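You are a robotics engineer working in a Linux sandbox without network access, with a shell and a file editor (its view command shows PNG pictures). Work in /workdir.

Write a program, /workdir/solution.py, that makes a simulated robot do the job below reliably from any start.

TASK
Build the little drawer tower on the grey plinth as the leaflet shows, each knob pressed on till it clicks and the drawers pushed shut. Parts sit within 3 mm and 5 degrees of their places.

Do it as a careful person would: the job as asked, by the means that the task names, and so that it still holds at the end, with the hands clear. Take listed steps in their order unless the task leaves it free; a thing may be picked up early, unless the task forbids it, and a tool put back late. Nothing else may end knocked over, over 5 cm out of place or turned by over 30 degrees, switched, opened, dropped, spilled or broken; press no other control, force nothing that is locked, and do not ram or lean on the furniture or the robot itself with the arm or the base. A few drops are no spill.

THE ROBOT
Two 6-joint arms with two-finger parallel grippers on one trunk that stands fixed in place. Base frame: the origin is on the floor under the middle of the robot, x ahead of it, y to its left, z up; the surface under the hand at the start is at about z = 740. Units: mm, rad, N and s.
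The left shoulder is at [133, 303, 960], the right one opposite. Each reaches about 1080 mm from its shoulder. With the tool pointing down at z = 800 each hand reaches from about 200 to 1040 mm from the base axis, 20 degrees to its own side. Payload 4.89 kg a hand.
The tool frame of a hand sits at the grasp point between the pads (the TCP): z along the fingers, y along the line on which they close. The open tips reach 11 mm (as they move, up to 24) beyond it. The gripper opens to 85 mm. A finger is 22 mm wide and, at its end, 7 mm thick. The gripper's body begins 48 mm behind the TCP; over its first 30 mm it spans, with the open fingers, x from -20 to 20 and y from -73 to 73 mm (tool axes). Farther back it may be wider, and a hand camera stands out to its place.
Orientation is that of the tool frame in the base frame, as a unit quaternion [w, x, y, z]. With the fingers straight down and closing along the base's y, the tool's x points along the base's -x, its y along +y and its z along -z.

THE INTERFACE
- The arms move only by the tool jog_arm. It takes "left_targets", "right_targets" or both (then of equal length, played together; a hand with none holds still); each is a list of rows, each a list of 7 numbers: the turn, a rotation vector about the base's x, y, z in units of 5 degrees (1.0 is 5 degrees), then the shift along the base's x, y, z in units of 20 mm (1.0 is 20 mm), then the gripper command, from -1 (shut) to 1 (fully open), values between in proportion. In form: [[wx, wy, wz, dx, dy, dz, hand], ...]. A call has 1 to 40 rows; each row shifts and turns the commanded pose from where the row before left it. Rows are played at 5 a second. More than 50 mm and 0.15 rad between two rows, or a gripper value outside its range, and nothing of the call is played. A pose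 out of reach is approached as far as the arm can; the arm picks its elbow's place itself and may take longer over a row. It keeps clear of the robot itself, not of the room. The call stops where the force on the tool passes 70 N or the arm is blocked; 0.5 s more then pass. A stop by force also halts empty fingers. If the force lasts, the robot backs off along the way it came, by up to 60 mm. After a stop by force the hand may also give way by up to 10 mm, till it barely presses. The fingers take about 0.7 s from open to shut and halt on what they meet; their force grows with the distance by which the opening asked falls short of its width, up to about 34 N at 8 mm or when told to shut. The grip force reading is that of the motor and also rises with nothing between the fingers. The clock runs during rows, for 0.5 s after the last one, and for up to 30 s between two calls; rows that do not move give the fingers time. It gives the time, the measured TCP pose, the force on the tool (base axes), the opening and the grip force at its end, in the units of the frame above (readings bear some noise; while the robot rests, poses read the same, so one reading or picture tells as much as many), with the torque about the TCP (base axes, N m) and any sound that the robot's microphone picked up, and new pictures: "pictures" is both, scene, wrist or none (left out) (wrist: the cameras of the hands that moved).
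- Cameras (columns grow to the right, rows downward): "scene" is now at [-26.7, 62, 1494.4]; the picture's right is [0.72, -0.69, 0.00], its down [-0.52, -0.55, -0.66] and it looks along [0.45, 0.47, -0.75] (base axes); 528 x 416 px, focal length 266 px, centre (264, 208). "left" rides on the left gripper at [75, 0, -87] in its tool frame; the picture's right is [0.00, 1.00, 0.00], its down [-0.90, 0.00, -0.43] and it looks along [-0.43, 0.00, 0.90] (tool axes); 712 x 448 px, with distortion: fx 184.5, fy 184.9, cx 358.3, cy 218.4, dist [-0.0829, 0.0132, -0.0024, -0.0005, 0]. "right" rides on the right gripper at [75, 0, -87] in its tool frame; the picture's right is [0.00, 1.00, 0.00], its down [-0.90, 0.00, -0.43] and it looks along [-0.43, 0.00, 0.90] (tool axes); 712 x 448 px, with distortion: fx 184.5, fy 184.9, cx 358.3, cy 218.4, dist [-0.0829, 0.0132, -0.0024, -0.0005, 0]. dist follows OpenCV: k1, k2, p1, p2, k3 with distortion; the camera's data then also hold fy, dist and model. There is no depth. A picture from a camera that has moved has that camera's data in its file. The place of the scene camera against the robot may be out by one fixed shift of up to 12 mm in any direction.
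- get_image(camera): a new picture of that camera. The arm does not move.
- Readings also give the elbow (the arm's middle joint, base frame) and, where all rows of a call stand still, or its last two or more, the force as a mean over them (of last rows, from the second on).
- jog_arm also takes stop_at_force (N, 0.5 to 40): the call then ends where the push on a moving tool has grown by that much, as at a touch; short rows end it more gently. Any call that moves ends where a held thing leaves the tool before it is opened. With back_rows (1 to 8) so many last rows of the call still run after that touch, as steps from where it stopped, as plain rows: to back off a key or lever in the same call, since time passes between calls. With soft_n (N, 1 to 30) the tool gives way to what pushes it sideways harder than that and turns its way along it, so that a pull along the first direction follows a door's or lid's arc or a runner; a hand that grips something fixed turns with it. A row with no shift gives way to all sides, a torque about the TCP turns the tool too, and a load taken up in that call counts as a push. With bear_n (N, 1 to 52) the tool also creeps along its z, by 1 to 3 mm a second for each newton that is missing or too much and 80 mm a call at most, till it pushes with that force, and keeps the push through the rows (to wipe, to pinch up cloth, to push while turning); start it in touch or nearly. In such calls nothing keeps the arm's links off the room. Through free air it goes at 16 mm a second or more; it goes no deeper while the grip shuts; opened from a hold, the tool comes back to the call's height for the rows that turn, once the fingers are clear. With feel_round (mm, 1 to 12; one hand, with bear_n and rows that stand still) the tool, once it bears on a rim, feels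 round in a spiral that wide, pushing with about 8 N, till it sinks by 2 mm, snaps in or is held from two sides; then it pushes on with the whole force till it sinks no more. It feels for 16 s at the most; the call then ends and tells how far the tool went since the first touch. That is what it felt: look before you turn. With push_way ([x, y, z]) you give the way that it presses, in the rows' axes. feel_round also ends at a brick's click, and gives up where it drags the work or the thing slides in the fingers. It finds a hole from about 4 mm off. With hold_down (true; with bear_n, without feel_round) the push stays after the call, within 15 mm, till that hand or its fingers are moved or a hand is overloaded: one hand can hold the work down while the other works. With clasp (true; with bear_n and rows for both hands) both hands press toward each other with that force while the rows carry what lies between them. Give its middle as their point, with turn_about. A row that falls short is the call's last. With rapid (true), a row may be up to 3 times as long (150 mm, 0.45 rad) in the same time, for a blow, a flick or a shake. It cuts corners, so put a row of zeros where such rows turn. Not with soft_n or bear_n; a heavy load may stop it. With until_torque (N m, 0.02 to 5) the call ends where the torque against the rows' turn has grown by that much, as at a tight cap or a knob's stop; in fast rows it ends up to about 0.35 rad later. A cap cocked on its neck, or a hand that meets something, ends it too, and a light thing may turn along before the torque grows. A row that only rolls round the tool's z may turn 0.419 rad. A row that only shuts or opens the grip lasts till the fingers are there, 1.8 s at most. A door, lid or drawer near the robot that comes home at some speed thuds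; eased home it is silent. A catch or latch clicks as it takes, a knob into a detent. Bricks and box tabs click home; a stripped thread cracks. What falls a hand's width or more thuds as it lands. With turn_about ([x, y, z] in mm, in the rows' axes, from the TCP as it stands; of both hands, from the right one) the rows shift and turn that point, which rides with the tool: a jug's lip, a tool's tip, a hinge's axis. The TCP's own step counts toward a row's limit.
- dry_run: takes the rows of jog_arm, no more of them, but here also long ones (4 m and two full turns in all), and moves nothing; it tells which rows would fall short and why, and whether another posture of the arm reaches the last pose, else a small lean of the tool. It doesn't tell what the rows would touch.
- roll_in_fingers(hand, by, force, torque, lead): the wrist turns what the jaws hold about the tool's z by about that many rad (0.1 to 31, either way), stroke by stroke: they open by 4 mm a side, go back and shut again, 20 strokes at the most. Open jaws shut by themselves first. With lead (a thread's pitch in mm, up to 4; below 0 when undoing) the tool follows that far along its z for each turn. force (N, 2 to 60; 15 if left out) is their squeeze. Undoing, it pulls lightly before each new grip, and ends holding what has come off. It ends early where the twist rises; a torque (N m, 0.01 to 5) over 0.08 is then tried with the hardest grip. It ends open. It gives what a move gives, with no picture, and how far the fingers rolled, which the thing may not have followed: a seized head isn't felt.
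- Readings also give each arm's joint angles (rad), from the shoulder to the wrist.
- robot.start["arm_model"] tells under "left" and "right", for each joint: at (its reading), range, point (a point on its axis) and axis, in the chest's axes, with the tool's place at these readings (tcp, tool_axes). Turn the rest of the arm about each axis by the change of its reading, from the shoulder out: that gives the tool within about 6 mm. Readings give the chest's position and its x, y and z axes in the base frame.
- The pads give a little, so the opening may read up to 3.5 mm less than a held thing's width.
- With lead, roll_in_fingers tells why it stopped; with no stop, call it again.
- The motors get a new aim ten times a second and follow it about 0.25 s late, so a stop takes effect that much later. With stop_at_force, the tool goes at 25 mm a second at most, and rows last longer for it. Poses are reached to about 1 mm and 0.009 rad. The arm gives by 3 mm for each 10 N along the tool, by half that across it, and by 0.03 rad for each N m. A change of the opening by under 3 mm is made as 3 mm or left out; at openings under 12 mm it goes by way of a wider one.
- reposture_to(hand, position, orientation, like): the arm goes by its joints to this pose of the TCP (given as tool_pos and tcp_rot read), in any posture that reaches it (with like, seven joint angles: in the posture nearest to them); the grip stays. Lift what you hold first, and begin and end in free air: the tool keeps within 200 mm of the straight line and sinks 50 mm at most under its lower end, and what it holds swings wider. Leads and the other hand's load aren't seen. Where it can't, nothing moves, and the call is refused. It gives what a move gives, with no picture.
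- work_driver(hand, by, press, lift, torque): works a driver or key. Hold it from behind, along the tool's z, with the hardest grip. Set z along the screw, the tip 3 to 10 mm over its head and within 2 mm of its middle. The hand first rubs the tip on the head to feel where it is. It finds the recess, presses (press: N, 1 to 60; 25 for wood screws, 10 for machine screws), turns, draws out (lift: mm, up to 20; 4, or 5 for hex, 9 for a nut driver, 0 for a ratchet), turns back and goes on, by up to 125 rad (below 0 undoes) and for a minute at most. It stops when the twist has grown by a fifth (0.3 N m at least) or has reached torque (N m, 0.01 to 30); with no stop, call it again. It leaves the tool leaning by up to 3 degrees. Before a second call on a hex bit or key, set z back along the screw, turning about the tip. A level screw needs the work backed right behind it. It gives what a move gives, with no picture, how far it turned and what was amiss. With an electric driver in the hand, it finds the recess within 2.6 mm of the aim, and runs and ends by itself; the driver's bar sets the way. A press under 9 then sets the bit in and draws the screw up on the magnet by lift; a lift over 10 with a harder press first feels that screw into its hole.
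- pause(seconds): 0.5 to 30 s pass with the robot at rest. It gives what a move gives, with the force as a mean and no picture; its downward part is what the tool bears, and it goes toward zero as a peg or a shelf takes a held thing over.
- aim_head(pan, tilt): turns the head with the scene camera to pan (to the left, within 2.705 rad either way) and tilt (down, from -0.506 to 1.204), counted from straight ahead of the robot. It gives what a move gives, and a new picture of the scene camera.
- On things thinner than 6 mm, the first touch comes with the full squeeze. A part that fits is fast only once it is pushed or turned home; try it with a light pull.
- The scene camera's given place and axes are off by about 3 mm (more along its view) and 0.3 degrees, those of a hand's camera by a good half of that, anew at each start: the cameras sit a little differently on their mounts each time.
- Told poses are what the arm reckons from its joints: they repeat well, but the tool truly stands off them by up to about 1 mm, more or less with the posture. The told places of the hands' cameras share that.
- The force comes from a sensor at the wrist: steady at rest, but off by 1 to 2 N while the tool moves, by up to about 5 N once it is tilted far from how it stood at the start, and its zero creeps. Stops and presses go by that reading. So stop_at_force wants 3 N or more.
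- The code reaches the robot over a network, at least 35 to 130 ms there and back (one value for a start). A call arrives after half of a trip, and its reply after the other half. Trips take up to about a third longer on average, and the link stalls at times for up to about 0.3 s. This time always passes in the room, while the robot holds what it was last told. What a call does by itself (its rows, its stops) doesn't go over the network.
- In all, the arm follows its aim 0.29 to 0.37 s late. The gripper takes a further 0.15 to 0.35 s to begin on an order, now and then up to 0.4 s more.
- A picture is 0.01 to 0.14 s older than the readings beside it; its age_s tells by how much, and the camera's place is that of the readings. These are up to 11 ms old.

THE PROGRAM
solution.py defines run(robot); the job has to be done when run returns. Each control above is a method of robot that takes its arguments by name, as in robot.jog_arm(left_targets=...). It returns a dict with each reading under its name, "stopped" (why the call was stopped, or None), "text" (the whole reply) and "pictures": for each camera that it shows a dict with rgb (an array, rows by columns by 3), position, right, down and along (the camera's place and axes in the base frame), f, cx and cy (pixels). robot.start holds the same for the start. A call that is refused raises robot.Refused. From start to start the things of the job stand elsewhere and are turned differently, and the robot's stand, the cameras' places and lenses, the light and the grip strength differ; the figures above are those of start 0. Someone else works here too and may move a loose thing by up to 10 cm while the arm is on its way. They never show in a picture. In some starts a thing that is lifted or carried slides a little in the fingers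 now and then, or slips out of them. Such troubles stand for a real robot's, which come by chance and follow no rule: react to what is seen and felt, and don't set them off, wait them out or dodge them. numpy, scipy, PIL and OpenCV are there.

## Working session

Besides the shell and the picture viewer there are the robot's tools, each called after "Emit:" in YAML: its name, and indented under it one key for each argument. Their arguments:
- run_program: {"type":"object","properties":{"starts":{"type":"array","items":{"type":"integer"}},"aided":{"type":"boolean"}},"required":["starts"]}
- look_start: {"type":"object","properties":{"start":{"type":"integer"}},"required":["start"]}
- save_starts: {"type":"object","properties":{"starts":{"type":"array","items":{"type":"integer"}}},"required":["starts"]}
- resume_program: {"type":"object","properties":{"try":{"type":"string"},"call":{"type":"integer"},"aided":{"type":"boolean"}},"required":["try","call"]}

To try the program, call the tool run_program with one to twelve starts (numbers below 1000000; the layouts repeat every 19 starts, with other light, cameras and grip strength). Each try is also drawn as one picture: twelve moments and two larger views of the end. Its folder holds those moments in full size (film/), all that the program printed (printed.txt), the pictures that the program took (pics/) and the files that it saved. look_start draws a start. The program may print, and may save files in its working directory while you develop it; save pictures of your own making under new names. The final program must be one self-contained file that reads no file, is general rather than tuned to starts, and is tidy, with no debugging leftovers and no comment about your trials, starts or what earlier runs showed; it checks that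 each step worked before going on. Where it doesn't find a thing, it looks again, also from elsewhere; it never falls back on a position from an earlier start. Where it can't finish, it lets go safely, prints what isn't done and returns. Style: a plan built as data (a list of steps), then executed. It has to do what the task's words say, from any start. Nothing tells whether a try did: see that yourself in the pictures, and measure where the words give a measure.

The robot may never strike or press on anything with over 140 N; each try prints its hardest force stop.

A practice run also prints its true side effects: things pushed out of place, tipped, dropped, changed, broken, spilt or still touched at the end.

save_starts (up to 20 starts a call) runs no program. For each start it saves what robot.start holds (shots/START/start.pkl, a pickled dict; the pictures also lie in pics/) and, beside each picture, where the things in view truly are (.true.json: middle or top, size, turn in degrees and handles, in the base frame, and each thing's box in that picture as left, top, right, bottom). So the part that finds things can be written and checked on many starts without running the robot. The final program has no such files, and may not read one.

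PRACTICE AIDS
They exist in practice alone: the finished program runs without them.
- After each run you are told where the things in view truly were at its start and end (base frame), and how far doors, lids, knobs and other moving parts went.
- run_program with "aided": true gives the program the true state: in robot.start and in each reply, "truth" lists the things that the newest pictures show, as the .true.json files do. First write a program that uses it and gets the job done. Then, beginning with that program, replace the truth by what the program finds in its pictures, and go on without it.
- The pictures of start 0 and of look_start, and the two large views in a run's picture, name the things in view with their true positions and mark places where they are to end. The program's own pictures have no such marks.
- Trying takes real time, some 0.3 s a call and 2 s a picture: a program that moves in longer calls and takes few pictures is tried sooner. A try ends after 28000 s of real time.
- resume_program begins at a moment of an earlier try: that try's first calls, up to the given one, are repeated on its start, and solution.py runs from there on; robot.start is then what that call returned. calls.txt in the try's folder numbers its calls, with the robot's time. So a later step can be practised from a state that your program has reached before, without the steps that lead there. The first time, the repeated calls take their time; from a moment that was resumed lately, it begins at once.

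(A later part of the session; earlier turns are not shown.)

```bash
cd /workdir && wc -l src/*.py && cat src/a_geo.py src/b_shapes.py src/c_robot.py
```

```text
    95 src/a_geo.py
   169 src/b_shapes.py
    72 src/c_robot.py
   260 src/d_vision.py
   155 src/e_finding.py
   156 src/f_room.py
   404 src/g_plan.py
   164 src/h_arm.py
   508 src/i_build.py
  1983 total
"""Builds the little drawer tower on the grey plinth as the leaflet shows.

The parts are found by matching their edges in the hand cameras' pictures. Arms, grasps and paths are chosen by a
small planner. The job itself is the list PLAN; each step is checked and, if need be, done again.
Lengths are in mm; poses are 4 x 4 matrices in the robot's base frame unless a name says otherwise.
"""
import contextlib
import functools
import itertools
import math
import re
from collections import namedtuple

import cv2
import numpy as np
from scipy.sparse.csgraph import dijkstra
from scipy.spatial import Delaunay
from scipy.spatial.transform import Rotation

# ---------------------------------------------------------------- poses

X, Y, Z = np.eye(3)
CHANCE = np.random.default_rng(0)


def unit(v):
    return v / np.maximum(np.linalg.norm(v, axis=-1, keepdims=True), 1e-9)


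def first(pair):
    return pair[0]


def grid(*axes):
    return np.array(list(itertools.product(*axes)), float)


def pose(rotation=np.eye(3), position=(0, 0, 0)):
    shape = np.broadcast_shapes(np.shape(rotation)[:-2], np.shape(position)[:-1])
    T = np.zeros(shape + (4, 4))
    T[..., :3, :3], T[..., :3, 3], T[..., 3, 3] = rotation, position, 1
    return T


def shift(position):
    return pose(position=position)


def turn(axis, degrees):
    return pose(Rotation.from_rotvec(np.multiply.outer(np.radians(degrees), axis)).as_matrix())


def aim(z, x, position=(0, 0, 0)):
    """The pose whose z axis is z and whose x axis is as near to x as can be."""
    z = unit(np.asarray(z, float))
    x = unit(x - z * np.sum(x * z, -1, keepdims=True))
    return pose(np.stack(np.broadcast_arrays(x, np.cross(z, x), z), -1), position)


def inverse(T):
    R = np.swapaxes(T[..., :3, :3], -1, -2)
    return pose(R, -np.einsum('...ij,...j->...i', R, T[..., :3, 3]))


def carry(T, points):
    return points @ np.swapaxes(T[..., :3, :3], -1, -2) + T[..., None, :3, 3]


def twist(A, B):
    """The turn (a rotation vector) and the shift that take A to B."""
    R = B[..., :3, :3] @ np.swapaxes(A[..., :3, :3], -1, -2)
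    return Rotation.from_matrix(R).as_rotvec(), B[..., :3, 3] - A[..., :3, 3]


def apart(A, B):
    """How far two poses differ, in mm and in degrees."""
    w, d = twist(A, B)
    return np.linalg.norm(d, axis=-1), np.degrees(np.linalg.norm(w, axis=-1))


def between(A, B, step=10.0, degrees=3.0):
    """Poses on the straight way from A to B."""
    (w, d), (length, angle) = twist(A, B), apart(A, B)
    s = np.linspace(0, 1, 2 + int(max(length / step, angle / degrees)))[:, None]
    return pose(Rotation.from_rotvec(s * w).as_matrix() @ A[:3, :3], A[:3, 3] + s * d)


def heading(degrees):
    a = np.radians(degrees)
    return np.stack([np.cos(a), np.sin(a), 0 * a], -1)


def bearing(v):
    return math.degrees(math.atan2(v[1], v[0]))


# ---------------------------------------------------------------- shapes

Solid = namedtuple('Solid', 'pose half radius')       # a prism along its z with rounded corners
ALONG = {'x': np.array([Y, Z, X]).T, 'y': np.array([Z, X, Y]).T, 'z': np.eye(3)}


def block(x, y, z, radius=0.0, along='z'):
    low, high = np.sort([x, y, z]).T
    return Solid(pose(ALONG[along], (low + high) / 2), ALONG[along].T @ (high - low) / 2, radius)


def rod(x, y, z, radius):
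    return block((x - radius, x + radius), (y - radius, y + radius), z, radius)


def moved(solids, T):
    return [s._replace(pose=T @ s.pose) for s in solids]


def outline(solid, piece):
    """A solid's edges in short pieces: points, the normals of the two faces that meet there, and the rounding."""
    (a, b, c), r = solid.half, solid.radius
    spots = (np.arange(5) + 0.5) / 5
    pieces = []

    def line(start, end, n1, n2, rounding):
        length = np.linalg.norm(end - start)
        count = round(length / piece + 0.2)
        for s in (np.arange(count)[:, None] + spots) / max(count, 1):
            pieces.append(np.broadcast_arrays(start + s[:, None] * (end - start), n1, n2, rounding))

    for quarter in range(4):
        u, v = heading(90 * quarter), heading(90 * quarter + 90)
        corner = (u + v) * (a - r, b - r, 0)
        line(corner - c * Z, corner + c * Z, u, v, r)
        for end in (-Z, Z):
            rim = corner + r * u + c * end
            line(rim, rim - 2 * v * (corner @ v), u, end, 0.0)
            count = round(r / 5.5 + 0.1)
            for s in (np.arange(count)[:, None] + spots) / max(count, 1):
                out = heading(90 * (quarter + s))
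                pieces.append(np.broadcast_arrays(corner + r * out + c * end, out, end, 0.0))
    points, n1, n2, rounding = np.moveaxis(np.reshape(pieces, (-1, 4, 5, 3)), 1, 0)
    R = solid.pose[:3, :3]
    return carry(solid.pose, points), n1 @ R.T, n2 @ R.T, rounding[..., :1]


def inside(solid, points):
    beyond = np.abs((points - solid.pose[:3, 3]) @ solid.pose[:3, :3]) - solid.half
    return (beyond[..., 2] < 0) & (np.linalg.norm(np.maximum(beyond[..., :2] + solid.radius, 0), axis=-1)
                                   <= solid.radius)


class Shape:
    """A union of solids, the first of them less a hollow, with the edges that a camera can see on it."""

    def __init__(self, solids, hollow=None, piece=14.0):
        self.solids, self.hollow = solids, hollow
        prisms = solids + [hollow] * bool(hollow)
        slabs = np.array([X, Y, Z, unit(X + Y), unit(X - Y)])
        self.normals = np.array([slabs @ s.pose[:3, :3].T for s in prisms])
        self.middles = np.einsum('mkj,mj->mk', self.normals, [s.pose[:3, 3] for s in prisms])
        self.reach = np.array([np.abs(slabs) @ s.half - [0, 0, 0, 0.42 * s.radius, 0.42 * s.radius] for s in prisms])
        corners = np.array(list(itertools.product((-1, 1), repeat=3)))
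        points = np.vstack([carry(s.pose, corners * s.half) for s in solids])
        self.middle, self.half = (points.max(0) + points.min(0)) / 2, np.ptp(points, axis=0) / 2
        self.corners = self.middle + corners * self.half
        outlines = [outline(s, piece) for s in solids]
        if hollow:
            outlines.append(outline(hollow, piece))
        points, n1, n2, rounding = map(np.concatenate, zip(*outlines))
        signs = np.array([(1, 1), (1, -1), (-1, 1), (-1, -1)])
        filled = np.array([self.holds(points + 0.3 * (a * n1 + b * n2)).mean(1) > 0.5 for a, b in signs]).T
        rounded, count = rounding[:, 0, 0] > 0, filled.sum(1)
        self.groove = (count == 3) & ~rounded
        outward = np.where(self.groove[:, None], signs[filled.argmin(1)], -signs[filled.argmax(1)])
        outward[rounded] = 1
        under, over = (self.holds(points + (rounding + d) * unit(n1 + n2)).mean(1) > 0.5 for d in (-0.4, 0.4))
        keep = np.where(rounded, under & ~over, count % 2 == 1)
        self.edges = [e[keep] for e in (points, n1 * outward[:, None, :1], n2 * outward[:, None, 1:], rounding)]
        self.groove = self.groove[keep]

    def holds(self, points):
        within = [inside(s, points) for s in self.solids]
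        if self.hollow:
            within[0] &= ~inside(self.hollow, points)
        return np.any(within, 0)

    def hides(self, eye, points, margin=-0.15):
        """Whether the shape lies between the eye and the points (all in the shape's axes)."""
        normals, reach = self.normals.reshape(-1, 3).T, self.reach + margin
        if self.hollow:
            reach[-1] = self.reach[-1] + abs(margin)
        rate = ((points - eye) @ normals).astype(np.float32)
        rate[rate == 0] = 1e-6
        middle = (self.middles.ravel() - eye @ normals).astype(np.float32) / rate
        half = reach.ravel().astype(np.float32) / np.abs(rate)
        split = points.shape[:-1] + reach.shape
        enter = np.maximum((middle - half).reshape(split).max(-1), 0)
        leave = np.minimum((middle + half).reshape(split).min(-1), 1)
        hit = enter < leave
        if self.hollow:
            hit[..., 0] &= (enter[..., -1] > enter[..., 0]) | (leave[..., -1] < leave[..., 0])
        return hit[..., :len(self.solids)].any(-1)

    def seen_from(self, eye):
        """The edges as they show from the eye: points, directions, outward normals, and which of them show."""
        points, n1, n2, rounding = self.edges
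        view = unit(eye - points)
        f1, f2 = np.sum(n1 * view, -1, keepdims=True), np.sum(n2 * view, -1, keepdims=True)
        skyline = f1 * f2 < 0
        out = unit(np.where(skyline & (rounding > 0), np.abs(f2) * n1 + np.abs(f1) * n2, n1 + n2))
        points = points + rounding * out
        shows = (skyline & ~self.groove[:, None, None] | (f1 > 0) & (f2 > 0) & (rounding <= 2.5))[..., 0]
        shows[shows] = ~self.hides(eye, (points + (0.3 + 0.09 * rounding) * out)[shows])
        return points, np.cross(n1, n2), out, shows


class Stack:
    """Shapes with their poses, seen as one."""

    def __init__(self, parts):
        self.parts = parts
        self.corners = np.vstack([carry(T, shape.corners) for shape, T in parts])
        self.middle, self.half = (self.corners.max(0) + self.corners.min(0)) / 2, np.ptp(self.corners, axis=0) / 2
        self.groove = np.concatenate([shape.groove for shape, _ in parts])

    def hides(self, eye, points, margin=-0.15):
        return np.any([shape.hides(carry(inverse(T), eye[None])[0], carry(inverse(T), points), margin)
                       for shape, T in self.parts], 0)

    def seen_from(self, eye):
        pieces = []
        for shape, T in self.parts:
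            points, along, out, shows = shape.seen_from(carry(inverse(T), eye[None])[0])
            points, along, out = carry(T, points), along @ T[:3, :3].T, out @ T[:3, :3].T
            for other, where in self.parts:
                if where is not T and shows.any():
                    ends = carry(inverse(where), np.vstack([eye, (points + 0.5 * out)[shows]]))
                    shows[shows] = ~other.hides(ends[0], ends[1:])
            pieces.append((points, along, out, shows))
        return tuple(map(np.concatenate, zip(*pieces)))


# Sizes of the things. A thing's x runs to its right, y to its back, z up.
DESK_HEIGHT, TRAY_FLOOR = 740.0, 4.0
POSTS = list(itertools.product((-56.0, 56.0), (-52.0, 52.0)))
PLINTH_HEIGHT, STOREY, FLOOR, PEG = 10.0, 46.0, 2.2, 7.0
DRAWER_LENGTH, DRAWER_HEIGHT, STUD = 112.0, 40.8, 7.0

PLINTH = Shape([block((-63, 63), (-60, 60), (0, PLINTH_HEIGHT), 3.0)] + [rod(x, y, (10, 15), 2.6) for x, y in POSTS])
FRAME = Shape([block((-51.7, 51.7), (-58.3, 59), (0, 45.7))]
              + [rod(x, y, z, radius) for x, y in POSTS for z, radius in (((0, 45.7), 7.0), ((45.7, 53), 2.7))],
              block((-48.8, 48.8), (-58.3, 56), (FLOOR, 45.7)))
TOP = Shape([block((-63.9, 63.9), (-61, 61), (10.5, 26.5), 8.0)] + [rod(x, y, (0, 10.5), 7.0) for x, y in POSTS]
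            + [block((-47, 47), (56 * s, 58.5 * s), (0, 10.5)) for s in (-1, 1)],
            block((-61.1, 61.1), (-58.2, 58.2), (13, 26.5), 5.2))
DRAWER = Shape([block((-47.8, 47.8), (0, DRAWER_LENGTH), (0, DRAWER_HEIGHT), 2.5),
                block((-2.8, 2.8), (-STUD, 0), (17.6, 23.2), 2.8, 'y')],
               block((-46, 46), (1.8, DRAWER_LENGTH - 1.8), (2, DRAWER_HEIGHT)))
KNOB = Shape([rod(0, 0, (0, 9), 7.0), rod(0, 0, (9, 16), 10.25)], piece=8.0)
LEAFLET = Shape(moved([block((-210, 210), (0, 296), (-1, 0))], shift((0, -96, 0.5)) @ turn(X, 60)), piece=35.0)


def tray(width, depth):
    x, y = np.array([-0.5, 0.5]) * width, np.array([-0.5, 0.5]) * depth
    return Shape([block(x, y, (0, 11), 12.0)], block(x * (1 - 6 / width), y * (1 - 6 / depth), (4, 11), 9.0), 25.0)


# ---------------------------------------------------------------- the robot's build

UPPER_ARM, FOREARM, OFFSET, WRIST, HAND = 425.0, 392.0, 134.0, 100.0, 242.0
MOUNT = np.array([60.0, 420.0, 960.0])                # of the left arm; the right one is its mirror image
MIRROR = {'left': np.array([1.0, 1.0, 1.0]), 'right': np.array([1.0, -1.0, 1.0])}
LENS = np.array([75.0, 0.0, -87.0])                   # the hand camera in the tool's axes
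FULL_OPENING = 85.0


def joints_for(side, T):
    """Joint angles for tool poses (NaN where out of reach), with the elbow up."""
    z, x = T[..., :3, 2] * MIRROR[side], T[..., :3, 0] * MIRROR[side]
    d = T[..., :3, 3] * MIRROR[side] - HAND * z - MOUNT
    with np.errstate(invalid='ignore'):
        pan = np.arctan2(d[..., 1], d[..., 0]) + np.arcsin(OFFSET / np.hypot(d[..., 0], d[..., 1]))
        ahead = heading(np.degrees(pan))
        pitch = np.arctan2(-np.sum(z * ahead, -1), -z[..., 2])
        out, up = np.sum(d * ahead, -1) - WRIST * np.cos(pitch), d[..., 2] + WRIST * np.sin(pitch)
        elbow = np.arccos((out ** 2 + up ** 2 - UPPER_ARM ** 2 - FOREARM ** 2) / (2 * UPPER_ARM * FOREARM))
        lift = np.arctan2(out, up) - np.arctan2(FOREARM * np.sin(elbow), UPPER_ARM + FOREARM * np.cos(elbow))
        swing = np.arccos(np.clip(-np.sum(z * np.cross(Z, ahead), -1), -1, 1))
    link = ahead * np.cos(pitch)[..., None] - Z * np.sin(pitch)[..., None]
    roll = np.arctan2(np.sum(np.cross(z, link) * x, -1), -np.sum(link * x, -1))
    return np.stack([-pan, lift, elbow, lift + elbow - pitch, swing, roll], -1)


def posture(side, q):
    """The tool's pose and the arm's corners (shoulder, elbow twice, wrist three times) for joint angles."""
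    pan, lift, elbow, bend, swing, roll = np.moveaxis(q, -1, 0)[..., None]
    ahead = heading(np.degrees(-pan[..., 0]))
    across, pitch = np.cross(Z, ahead), lift + elbow - bend

    def lean(angle):
        return ahead * np.sin(angle) + Z * np.cos(angle)

    link = lean(pitch + math.pi / 2)
    corners = np.cumsum([MOUNT - 138 * across, UPPER_ARM * lean(lift), 131 * across, FOREARM * lean(lift + elbow),
                         -127 * across, WRIST * link], 0)
    z = -across * np.cos(swing) - lean(pitch) * np.sin(swing)
    x = -link * np.cos(roll) + np.cross(z, link) * np.sin(roll)
    m = MIRROR[side]
    return aim(z * m, x * m, (corners[-1] + HAND * z) * m), np.moveaxis(corners, 0, -2) * m


def fingertip(opening):
    """How far the tips reach beyond the TCP; the fingers swing on links."""
    return math.sqrt(57.5 ** 2 - (opening / 2 - 5.6) ** 2) - 33.0


@functools.lru_cache(64)
def pads(opening):
    """The two fingertips as a camera sees them: a dark pad on a lighter holder each."""
    tip = fingertip(opening) + 0.35
    return Shape([block((-10.8, 10.8), (s * (opening / 2 + inner), s * (opening / 2 + outer)), (tip - 37.2, tip))
                  for s in (-1, 1) for inner, outer in ((0.15, 1.45), (1.85, 6.85))], piece=7.0)


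@functools.lru_cache(64)
def hand_balls(opening):
    """The hand as balls (x, y, z, radius) in the tool's axes: the fingers, and the rest with the camera."""
    tip, half = fingertip(opening), opening / 2
    fingers = [(x, s * (half + 3.7), tip - back, 5.5) for s in (-1, 1) for x in (-7, 7) for back in (4, 14, 24)]
    rest = [(0, 0, -108, 41), (0, 0, -148, 41), (0, 0, -190, 42), (48, 0, -115, 16), (78, 0, -100, 22)]
    for s in (-1, 1):
        rest += [(-41, s * 6, z, 18) for z in (-94, -110)]
        rest += [(x, s * (half + 8), tip - 43, 11) for x in (-10, 10)]
        rest += [(0, s * (half + 10), tip - 30, 12), (0, s * (half + 22), tip - 49, 15),
                 (0, s * (half / 2 + 10), -52, 22), (0, s * (half / 2 + 38), -57, 17),
                 (0, s * 54, -76, 20), (0, s * 20, -76, 26)]
    return np.array(fingers, float), np.array(rest, float)
```

```bash
cd /workdir && cat src/d_vision.py src/e_finding.py
```

```text
# ---------------------------------------------------------------- seeing

Fit = namedtuple('Fit', 'pose support seen spread')   # support: share of the visible edges that the pictures show

SIGHT = 750.0                                         # a camera tells little of what lies further off


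def camera_pose(picture):
    return aim(picture['along'], np.array(picture['right']), picture['position'])


class View:
    """A hand camera's picture with its geometry; lens is the camera's pose in the tool's axes."""

    def __init__(self, picture, tool, lens, opening):
        self.picture, self.camera = picture, tool @ lens
        self.eye, self.tool, self.opening = self.camera[:3, 3], tool, opening
        self.focal = np.array([picture['f'], picture.get('fy', picture['f'])])
        self.centre = np.array([picture['cx'], picture['cy']]) - 0.5
        self.distortion = picture.get('dist', [0.0] * 5)
        self.pads, self.load = pads(opening), []

    def rgb(self):
        return np.ascontiguousarray(self.picture['rgb'], np.float32)

    def hsv(self):
        return cv2.cvtColor(cv2.GaussianBlur(self.rgb, (0, 0), 0.8), cv2.COLOR_RGB2HSV)

    def project(self, points):
        """Pixels of points; those behind the camera land far outside the picture."""
        local = (points - self.eye) @ self.camera[:3, :3]
        depth = np.maximum(local[..., 2], 1e-3 * np.linalg.norm(local, axis=-1) + 1e-6)
        x, y = np.clip(local[..., 0] / depth, -4, 4), np.clip(local[..., 1] / depth, -4, 4)
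        k1, k2, p1, p2, k3 = self.distortion
        r2 = x * x + y * y
        scale = 1 + r2 * (k1 + r2 * (k2 + r2 * k3))
        return np.stack([x * scale + 2 * p1 * x * y + p2 * (r2 + 2 * x * x),
                         y * scale + p1 * (r2 + 2 * y * y) + 2 * p2 * x * y], -1) * self.focal + self.centre

    def frames(self, pixels):
        return np.all((pixels > 4) & (pixels < np.array(self.picture['rgb'].shape[1::-1]) - 5), -1)

    def behind_hand(self, points):
        to_tool = inverse(self.tool)
        eye, local = carry(to_tool, self.eye[None])[0], carry(to_tool, points)
        balls = np.array([b for b in hand_balls(self.opening)[1] if b[0] < 40])
        rays, offsets = local - eye, balls[:, :3] - eye
        nearest = unit(rays) @ offsets.T
        hit = (np.sum(offsets ** 2, -1) - nearest ** 2 < (balls[:, 3] + 1) ** 2) & (nearest > 0)
        hidden = (hit & (nearest < np.linalg.norm(rays, axis=-1)[..., None] + 10)).any(-1)
        return hidden | self.pads.hides(eye, local, 1.2)

    def in_sight(self, points, others):
        clear = self.frames(self.project(points)) & ~self.behind_hand(points)
        for other, where in [*others, *self.load]:
            back = inverse(where)
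            clear[clear] = ~other.hides(carry(back, self.eye[None])[0], carry(back, points[clear]), -0.4)
        return clear

    def sample(self, pixels, image=None, method=cv2.INTER_LINEAR):
        image = self.rgb if image is None else image
        grid = pixels.reshape(len(pixels), -1, 2).astype(np.float32)
        values = cv2.remap(image, grid, None, method, borderMode=cv2.BORDER_REPLICATE)
        return values.reshape(pixels.shape[:-1] + image.shape[2:])

    def rays(self, pixels):
        lens = np.array([[self.focal[0], 0, self.centre[0]], [0, self.focal[1], self.centre[1]], [0, 0, 1]])
        flat = cv2.undistortPointsIter(pixels[:, None], lens, np.array(self.distortion, float), None, None,
                                       (cv2.TERM_CRITERIA_COUNT, 25, 0))[:, 0]
        return unit(np.column_stack([flat, np.ones(len(flat))]) @ self.camera[:3, :3].T)

    def edgels(self):
        """Rays through the picture's edge pixels, and rays one pixel further along each edge."""
        level = 600 * np.log(cv2.GaussianBlur(self.rgb, (0, 0), 0.7) + 35)
        gx, gy = (cv2.Sobel(level, cv2.CV_32F, *order) for order in ((1, 0), (0, 1)))
        rows, columns = np.nonzero(cv2.Canny(gx.astype(np.int16), gy.astype(np.int16), 90, 170, L2gradient=True))
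        xx, xy, yy = (cv2.blur(g.sum(-1), (3, 3))[rows, columns] for g in (gx * gx, gx * gy, gy * gy))
        along = heading(np.degrees(0.5 * np.arctan2(2 * xy, xx - yy)) + 90)[:, :2]
        pixels = np.column_stack([columns, rows]).astype(float)
        rays = self.rays(pixels)
        free = ~self.behind_hand(self.eye + 400 * rays)
        return rays[free], self.rays(pixels + along)[free]

    def edgels_on(self, height):
        """Where the edge pixels would lie on a level plane, and their directions there in degrees."""
        rays, further = self.edgels
        near = (height - self.eye[2]) * rays[:, 2] > (height - self.eye[2]) ** 2 / SIGHT
        a, b = (self.eye[:2] + r[near, :2] * (height - self.eye[2]) / r[near, 2:] for r in (rays, further))
        return a, np.degrees(np.arctan2(*(b - a).T[::-1]))

    def edges(self, shape, T, others):
        """The shape's edge points in the base frame, their directions, which are in sight and which are grooves."""
        points, along, _, shows = shape.seen_from(carry(inverse(T), self.eye[None])[0])
        points, along = carry(T, points), along @ T[:3, :3].T
        if shape is not self.pads:
            shows[shows] = self.in_sight(points[shows], others)
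        rows = shows.sum(1) >= 3
        return points[rows], along[rows], shows[rows], shape.groove[rows]


def steps_near(view, points, along, shows, groove, pivot, doubt):
    """For each edge piece: how its pixel moves with the pose, and the steps in the picture that lie near it."""
    pixels = view.project(points)
    rates = np.stack([view.project(points + 0.1 * axis) - pixels for axis in (X, Y, Z)], -1) / 0.1
    tangent = np.einsum('cpij,cpj->cpi', rates, along)
    normal = unit(tangent) @ [[0, -1], [1, 0]]
    gain = np.einsum('cpi,cpij->cpj', normal, rates)
    share = (shows / shows.sum(1, keepdims=True))[..., None]
    motion = np.sum(np.concatenate([gain, np.cross(points - pivot, gain)], -1) * share, 1)
    reach = np.clip(2.5 * np.linalg.norm(motion @ doubt, axis=1) + 2, 3, 16)
    offsets = np.arange(-2 * math.ceil(reach.max()) - 2, 2 * math.ceil(reach.max()) + 3) / 2
    strips = view.sample(pixels[:, :, None] + normal[:, :, None] * offsets[:, None], method=cv2.INTER_CUBIC)
    profile = np.sum(strips * share[..., None], 1)
    slope = np.linalg.norm(profile[:, 2:] - profile[:, :-2], axis=-1)
    before, here, after = slope[:, :-2], slope[:, 1:-1], slope[:, 2:]
    places = offsets[2:-2] + 0.25 * (before - after) / np.minimum(before - 2 * here + after, -1e-6)
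    contrast = here / (np.linalg.norm(profile[:, 2:-2], axis=-1) + 60)
    strength = contrast ** 2 / (contrast ** 2 + 0.025 ** 2) * (0.7 + 0.3 * np.minimum(contrast / 0.15, 1))
    strength *= (here > before) & (here >= after) & (np.abs(offsets[2:-2]) <= reach[:, None])
    best = np.argsort(-strength, 1)[:, :6]
    length = np.linalg.norm(pixels[:, -1] - pixels[:, 0], axis=-1) * shows.mean(1)
    return (motion, np.take_along_axis(places, best, 1), np.take_along_axis(strength, best, 1),
            np.minimum(length / 8, 1) * np.where(groove, 0.5, 1))


def fit(shape, guess, views, mm, degrees, others=(), axes=np.eye(3), rounds=3):
    """The pose near the guess at which the shape's edges meet those in the views.

    mm and degrees tell how far off the guess may be along and about each of the axes; others may hide the shape.
    """
    doubt = np.kron(np.eye(2), axes) * np.concatenate([np.broadcast_to(mm, 3), np.radians(np.broadcast_to(degrees, 3))])
    centre = carry(guess, shape.middle[None])[0]
    state, T, wide = np.zeros(6), guess, True
    for _ in range(rounds):
        pivot = carry(T, shape.middle[None])[0]
        sights = [(view, *view.edges(shape, T, others)) for view in views]
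        found = [steps_near(*sight, pivot, doubt * (1 if wide else 0.15)) for sight in sights if len(sight[1])]
        if not found:
            return Fit(guess, 0.0, 0.0, np.full(3, np.inf))
        motion, places, strength, weight = map(np.concatenate, zip(*found))
        motion = motion @ doubt
        trials = state + np.random.default_rng(0).normal(size=(60 if wide else 1, 6)) * wide
        trials[0] = state
        for blur in (2.5, 2.0, 1.5, 1.1, 0.8, 0.6, 0.5) if wide else (0.8, 0.6, 0.5, 0.45):
            misses = places - ((trials - state) @ motion.T)[..., None]
            pull = strength * np.exp(-0.5 * (misses / blur) ** 2)
            pull *= weight[:, None] / (pull.sum(-1, keepdims=True) + 0.25) / blur ** 2
            stiffness = np.einsum('tc,ci,cj->tij', pull.sum(-1), motion, motion, optimize=True) + np.eye(6)
            force = np.sum(pull * misses, -1) @ motion - trials
            trials = trials + np.linalg.solve(stiffness, force[..., None])[..., 0]
        misses = places - ((trials - state) @ motion.T)[..., None]
        matched = np.max(strength * np.exp(-0.5 * (misses / 0.6) ** 2), -1) @ weight
        best = np.argmax(matched - 0.25 * np.sum(trials ** 2, 1))
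        wide = wide and np.abs(motion @ (trials[best] - state)).max() > 5
        state = trials[best]
        change = doubt @ state
        T = pose(Rotation.from_rotvec(change[3:]).as_matrix(), centre + change[:3]) @ shift(-centre) @ guess
    spread = np.sqrt(np.diag(doubt @ np.linalg.inv(stiffness[best]) @ doubt.T))[:3]
    return Fit(T, matched[best] / weight.sum(), weight.sum(), spread)


def judge(shape, T, views, others):
    """Support and amount of the edges seen at a pose, allowing each view its own small error."""
    fits = [fit(shape, T, [view], 0.8, 0.3, others, rounds=1) for view in views]
    seen = sum(f.seen for f in fits)
    return sum(f.support * f.seen for f in fits) / max(seen, 1e-6), seen


def tint(hue):
    """Tells how much each pixel looks like plastic of this hue."""
    def likeness(view):
        off = np.abs((view.hsv[..., 0] - hue + 180) % 360 - 180)
        return np.clip((32 - off) / 8, 0, 1) * np.clip((view.hsv[..., 1] - 0.1) / 0.1, 0, 1)
    return likeness


def grey(view):
    """Tells how much each pixel looks grey or white under the room's light."""
    return np.clip((0.36 - view.hsv[..., 1]) / 0.1, 0, 1)


def coverage(shape, T, views, likeness, others):
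    """How much of what shows of the shape has the right colour."""
    inner = shape.middle + 0.8 * shape.half * (np.indices((5, 5, 5)).reshape(3, -1).T / 2 - 1)
    values = [0.5]
    for view in views:
        spots = carry(T, inner[shape.hides(carry(inverse(T), view.eye[None])[0], inner, 2.0)])
        spots = spots[view.in_sight(spots, others)]
        if len(spots):
            values += list(view.sample(view.project(spots), likeness(view)).ravel())
    return float(np.mean(values))


def landmarks(shape, rest):
    """Points on the edges that show from above, their directions (NaN if steep), and points within the outline."""
    points, along, out, shows = shape.seen_from(carry(inverse(rest), 5000 * Z[None])[0])
    points, along, out = carry(rest, points[:, 2]), along[:, 2] @ rest[:3, :3].T, out[:, 2] @ rest[:3, :3].T
    keep = shows[:, 2] & ~shape.groove & (out[:, 2] > (-0.3 if shape in (KNOB, LEAFLET) else 0.3))
    if shape is LEAFLET:
        keep &= points[:, 2] < 125
    points, along = points[keep], along[keep]
    angles = np.where(np.abs(along[:, 2]) > 0.45, np.nan, np.degrees(np.arctan2(along[:, 1], along[:, 0])))
    return points, angles, 0.7 * points[::3] + 0.3 * (points.max(0) + points.min(0)) / 2


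def likely_places(shape, lies, likeness, views, centre, radius, count):
    """Poses around a centre at which the shape's upper edges and colour show in the views, best first.

    lies: pairs of a pose in which the shape may rest around the origin, and the headings at which to try it.
    """
    cell = float(np.clip(shape.half.max() / 18, 1.5, 5))
    border, size = int(np.linalg.norm(shape.half + np.abs(shape.middle) * (1, 1, 0)) / cell) + 4, int(2 * radius / cell)
    corner = centre[:2] - radius - border * cell
    spots = corner + cell * np.moveaxis(np.indices((size + 2 * border,) * 2), 0, -1)

    @functools.cache
    def evidence(level):
        """On a level plane: twelve maps of edges by direction, one of any edges, and one of the colour."""
        height = DESK_HEIGHT + TRAY_FLOOR / 2 + cell * level
        votes, watchers = np.zeros((14,) + spots.shape[:2], np.float32), np.float32(0.3)
        plane = np.dstack([spots, np.full(spots.shape[:2], height)])
        for view in views:
            pixels, distance = view.project(plane), np.linalg.norm(plane - view.eye, axis=-1)
            free = cv2.resize(np.float32(~view.behind_hand(plane[::4, ::4])), distance.shape[::-1])
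            weight = view.frames(pixels) * (distance < SIGHT) * free * np.float32(np.minimum(300 / distance, 1) ** 2)
            edgels, directions = view.edgels_on(height)
            index = np.round((edgels - corner) / cell).astype(int)
            within = np.all((index >= 0) & (index < len(spots)), 1)
            marks = np.zeros((13,) + spots.shape[:2], np.float32)
            for nudge in (-8, 8):
                marks[np.round((directions[within] + nudge) / 15).astype(int) % 12, *index[within].T] = 1
            marks[12] = marks.max(0)
            for layer, mark in zip(votes, marks):
                layer += weight * (0.3 * mark + 0.7 * cv2.dilate(mark, np.ones((3, 3), np.uint8)))
            votes[13] += weight * view.sample(pixels, likeness(view))
            watchers = watchers + weight
        return np.uint8(255 * votes / watchers)

    def gather(points, layers, yaw):
        total = np.zeros((size, size), np.float32)
        for (i, j, k), layer in zip(np.round(carry(turn(Z, yaw), points) / cell).astype(int), layers):
            total += evidence(k)[int(layer), border + i:border + i + size, border + j:border + j + size]
        return total / 255 / len(points)

    places, near = [], int(max(5, 0.3 * shape.half.max() / cell))
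    for rest, turns in lies:
        points, angles, inner = landmarks(shape, rest)
        scores = np.array([gather(points, np.nan_to_num(np.round((angles + yaw) / 15) % 12, nan=12), yaw)
                           * (0.2 + gather(inner, [13] * len(inner), yaw)) for yaw in turns])
        for _ in range(count // len(lies) + 2):
            k, i, j = np.unravel_index(scores.argmax(), scores.shape)
            place = shift([*spots[i + border, j + border], DESK_HEIGHT + TRAY_FLOOR / 2])
            places.append((scores[k, i, j], place @ turn(Z, turns[k]) @ rest))
            similar = np.abs((turns - turns[k] + 180) % 360 - 180) < 25
            scores[similar, max(i - near, 0):i + near + 1, max(j - near, 0):j + near + 1] = 0
    return [T for score, T in sorted(places, key=first, reverse=True) if score > 0]


# ---------------------------------------------------------------- finding the things

Kind = namedtuple('Kind', 'shape likeness period doubtful rests lookalikes')


def resting(shape, R):
    """The shape turned like this and set on the origin."""
    corners = carry(R, np.vstack([carry(s.pose, grid(*np.outer(s.half, (-1, 1)))) for s in shape.solids]))
    return shift(-np.append(carry(R, shape.middle[None])[0, :2], corners[:, 2].min())) @ R


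def kind(shape, likeness, period, doubtful, rests=(np.eye(4),), lookalikes=()):
    """period: the turn about its z after which it is the same; rests: how it can lie, the usual way first."""
    return Kind(shape, likeness, period, doubtful, [resting(shape, R) for R in rests], lookalikes)


BOX_RESTS = [turn(X, 0), turn(X, -90), turn(Y, 90), turn(Y, -90), turn(X, 180)]
KINDS = {
    'frame tray': kind(tray(310, 310), grey, 90, 0.3),
    'drawer tray': kind(tray(220, 270), grey, 180, 0.3),
    'leaflet': kind(LEAFLET, grey, 360, 0.55),
    'plinth': kind(PLINTH, grey, 180, 0.38, lookalikes=(90,)),
    'frame': kind(FRAME, grey, 360, 0.36, BOX_RESTS, (90, 180, 270)),
    'top': kind(TOP, grey, 180, 0.33, BOX_RESTS[::4], (90,)),
    'knob': kind(KNOB, grey, 0, 0.42, [turn(X, 0), turn(X, 90), turn(X, 180)]),
    **{f'{colour} drawer': kind(DRAWER, tint(hue), 360, 0.3, [BOX_RESTS[1], BOX_RESTS[0]] + BOX_RESTS[2:])
       for colour, hue in (('pink', 350), ('teal', 165), ('purple', 275))},
}


def kind_of(name):
    return KINDS[name.rstrip(' 0123456789')]


def shape_of(name):
    return kind_of(name).shape


def centre_of(shape, T):
    return carry(T, shape.middle[None])[..., 0, :]


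def neighbours(shape, T, things):
    """Those of the things (shape, pose) that stand near enough to hide some of this one."""
    reach = shape.half.max() + 120
    return [(other, where) for other, where in things if other.half.max() < 100 or other is LEAFLET
            if np.linalg.norm(centre_of(other, where) - centre_of(shape, T)) < other.half.max() + reach]


def overlap(shape, T, other, where):
    """Whether two things would be in one another; what lies on a tray is not."""
    if other.half[2] < 6 < shape.half[2] and shape is not PLINTH or shape.half[2] < 6 < other.half[2]:
        return False
    inner = shape.middle + 0.7 * shape.half * (np.indices((5, 5, 5)).reshape(3, -1).T / 2 - 1)
    local = carry(inverse(where) @ T, inner)
    return np.any(local[:, 2] < 1.7 * (local[:, 1] + 96), where=np.all(np.abs(local[:, :2]) < (210, 96), 1)) \
        if other is LEAFLET else np.all(np.abs(local - other.middle) < other.half, 1).any()


def best_views(shape, T, views, others, count=4):
    """The views that show most of the shape, near ones first."""
    def worth(view):
        points = carry(T, shape.corners)
        return view.in_sight(points, others).sum() / np.linalg.norm(points.mean(0) - view.eye) ** 2
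    return sorted(views, key=worth, reverse=True)[:count]


def hollowness(T, views, others):
    """Above zero where the pictures show a drawer's inner corners as they would be at this pose."""
    votes = 0.0
    for view in views:
        facing = unit(view.eye - centre_of(DRAWER, T)) @ T[:3, 2]
        points, along, shows, inner = view.edges(DRAWER, T, others)
        if facing > 0.12 and inner.any():
            _, places, strength, weight = steps_near(view, points[inner], along[inner], shows[inner], True, T[:3, 3],
                                                     np.zeros((6, 6)))
            votes += min(facing, 0.4) * (np.max(strength * np.exp(-0.5 * (places / 1.2) ** 2), -1) - 0.48) @ weight
    return votes


def inspect(sort, guess, views, things, lean=1.5):
    """Fits a thing near a rough guess that may lean by so many degrees. Returns a score up to 1, and the pose."""
    shape = sort.shape
    others = neighbours(shape, guess, things)
    views = best_views(shape, guess, views, others)
    loose = np.clip(shape.half.max() / 12, 2.5, 8)
    rise = max(2.5, shape.half.max() * math.radians(lean))
    T = fit(shape, guess, views, (loose, loose, rise), (lean, lean, max(lean, 3)), others, rounds=3 + (lean > 2)).pose
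    support, seen = judge(shape, T, views, others)
    enough = min(shape.half.max() / 3, 15)
    return support * seen / (seen + enough) * min(1.0, coverage(shape, T, views, sort.likeness, others) / 0.8), T


def right_way_round(sort, T, views, things):
    """The pose, or that of its lookalikes which the pictures bear out best."""
    shape = sort.shape
    if shape is DRAWER:
        flipped = T @ shift(shape.middle) @ turn(Y, 180) @ shift(-shape.middle)
        return max(T, flipped, key=lambda each: hollowness(each, views, neighbours(shape, T, things)))
    if not sort.lookalikes or T[2, 2] < 0.9:
        return T
    return max((inspect(sort, T @ turn(Z, angle), views, things) for angle in (0, *sort.lookalikes)), key=first)[1]


def lies_of(sort, mess):
    """How a thing may lie, with the headings to try: as usual (mess 0), on any side (1), or leaning as well (2)."""
    rests = sort.rests[:None if mess else 1]
    if mess > 1 and sort.shape is not KNOB:
        rests = rests + [resting(sort.shape, turn(axis, angle) @ R)
                         for R in rests for axis in (X, Y) for angle in (-32, -15, 15, 32)]
    step = np.clip(330 // sort.shape.half.max(), 3, 30)
    return [(R, np.arange(0, sort.period or 1 if abs(R[2, 2]) > 0.999 else 360, step)) for R in rests]


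def recognise(names, views, centre, radius, things, mess=0, hints=()):
    """Poses of the named things around a centre, among known things (shape, pose). Those not seen are left out.

    hints are pairs of a name and a pose that is worth trying for it.
    """
    offers = []
    for sort in KINDS.values():
        number = sum(kind_of(name) is sort for name in names)
        if number:
            count = 6 + 6 * number + 10 * mess
            guesses = likely_places(sort.shape, lies_of(sort, mess), sort.likeness, views, centre, radius, 2 * count)
            guesses = [T for T in guesses if not any(overlap(sort.shape, T, *thing) for thing in things)][:count]
            guesses += [T for name, T in hints if kind_of(name) is sort]
            tried = sorted((inspect(sort, T, views, things) for T in guesses), key=first, reverse=True)
            if mess:
                tried += [inspect(sort, T, views, things, 7) for _, T in tried[:4 * mess + 2 * number]]
            offers += [(score, T, sort) for score, T in tried]
    found = {}
    for score, T, sort in sorted(offers, key=first, reverse=True):
        free = [name for name in names if kind_of(name) is sort and name not in found]
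        rivals = [thing for thing in things if thing[0] is sort.shape] + [(shape_of(n), at) for n, at in found.items()]
        if free and score > sort.doubtful and not any(overlap(sort.shape, T, *rival) for rival in rivals):
            found[free[0]] = T
            log('   found', free[0], round(score, 2), centre_of(sort.shape, T).round(), T[2, :3].round(2))  #DBG
    return {name: right_way_round(kind_of(name), T, views,
                                  things + [(shape_of(n), at) for n, at in found.items() if n != name])
            for name, T in found.items()}


def find_tower(shape, guess, views, things):
    """The pose of what has been built, up to a hand's width from the guess; the guess itself if nothing shows."""
    sort = Kind(shape, lambda view: np.ones_like(view.hsv[..., 0]), 360, 0.25, [np.eye(4)], (90, 180, 270))
    score, T = inspect(sort, guess, views, things)
    guesses = likely_places(shape, lies_of(sort, 0), sort.likeness, views, guess[:3, 3], 130, 6)
    better, elsewhere = max((inspect(sort, each, views, things) for each in guesses), key=first, default=(0, T))
    log('   find tower', round(score, 2), round(better, 2), show(inverse(guess) @ T), show(inverse(guess) @ elsewhere))  #DBG
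    if better > score + 0.04:
        score, T = better, right_way_round(sort, elsewhere, views, things)
    return T if score > sort.doubtful else guess
```

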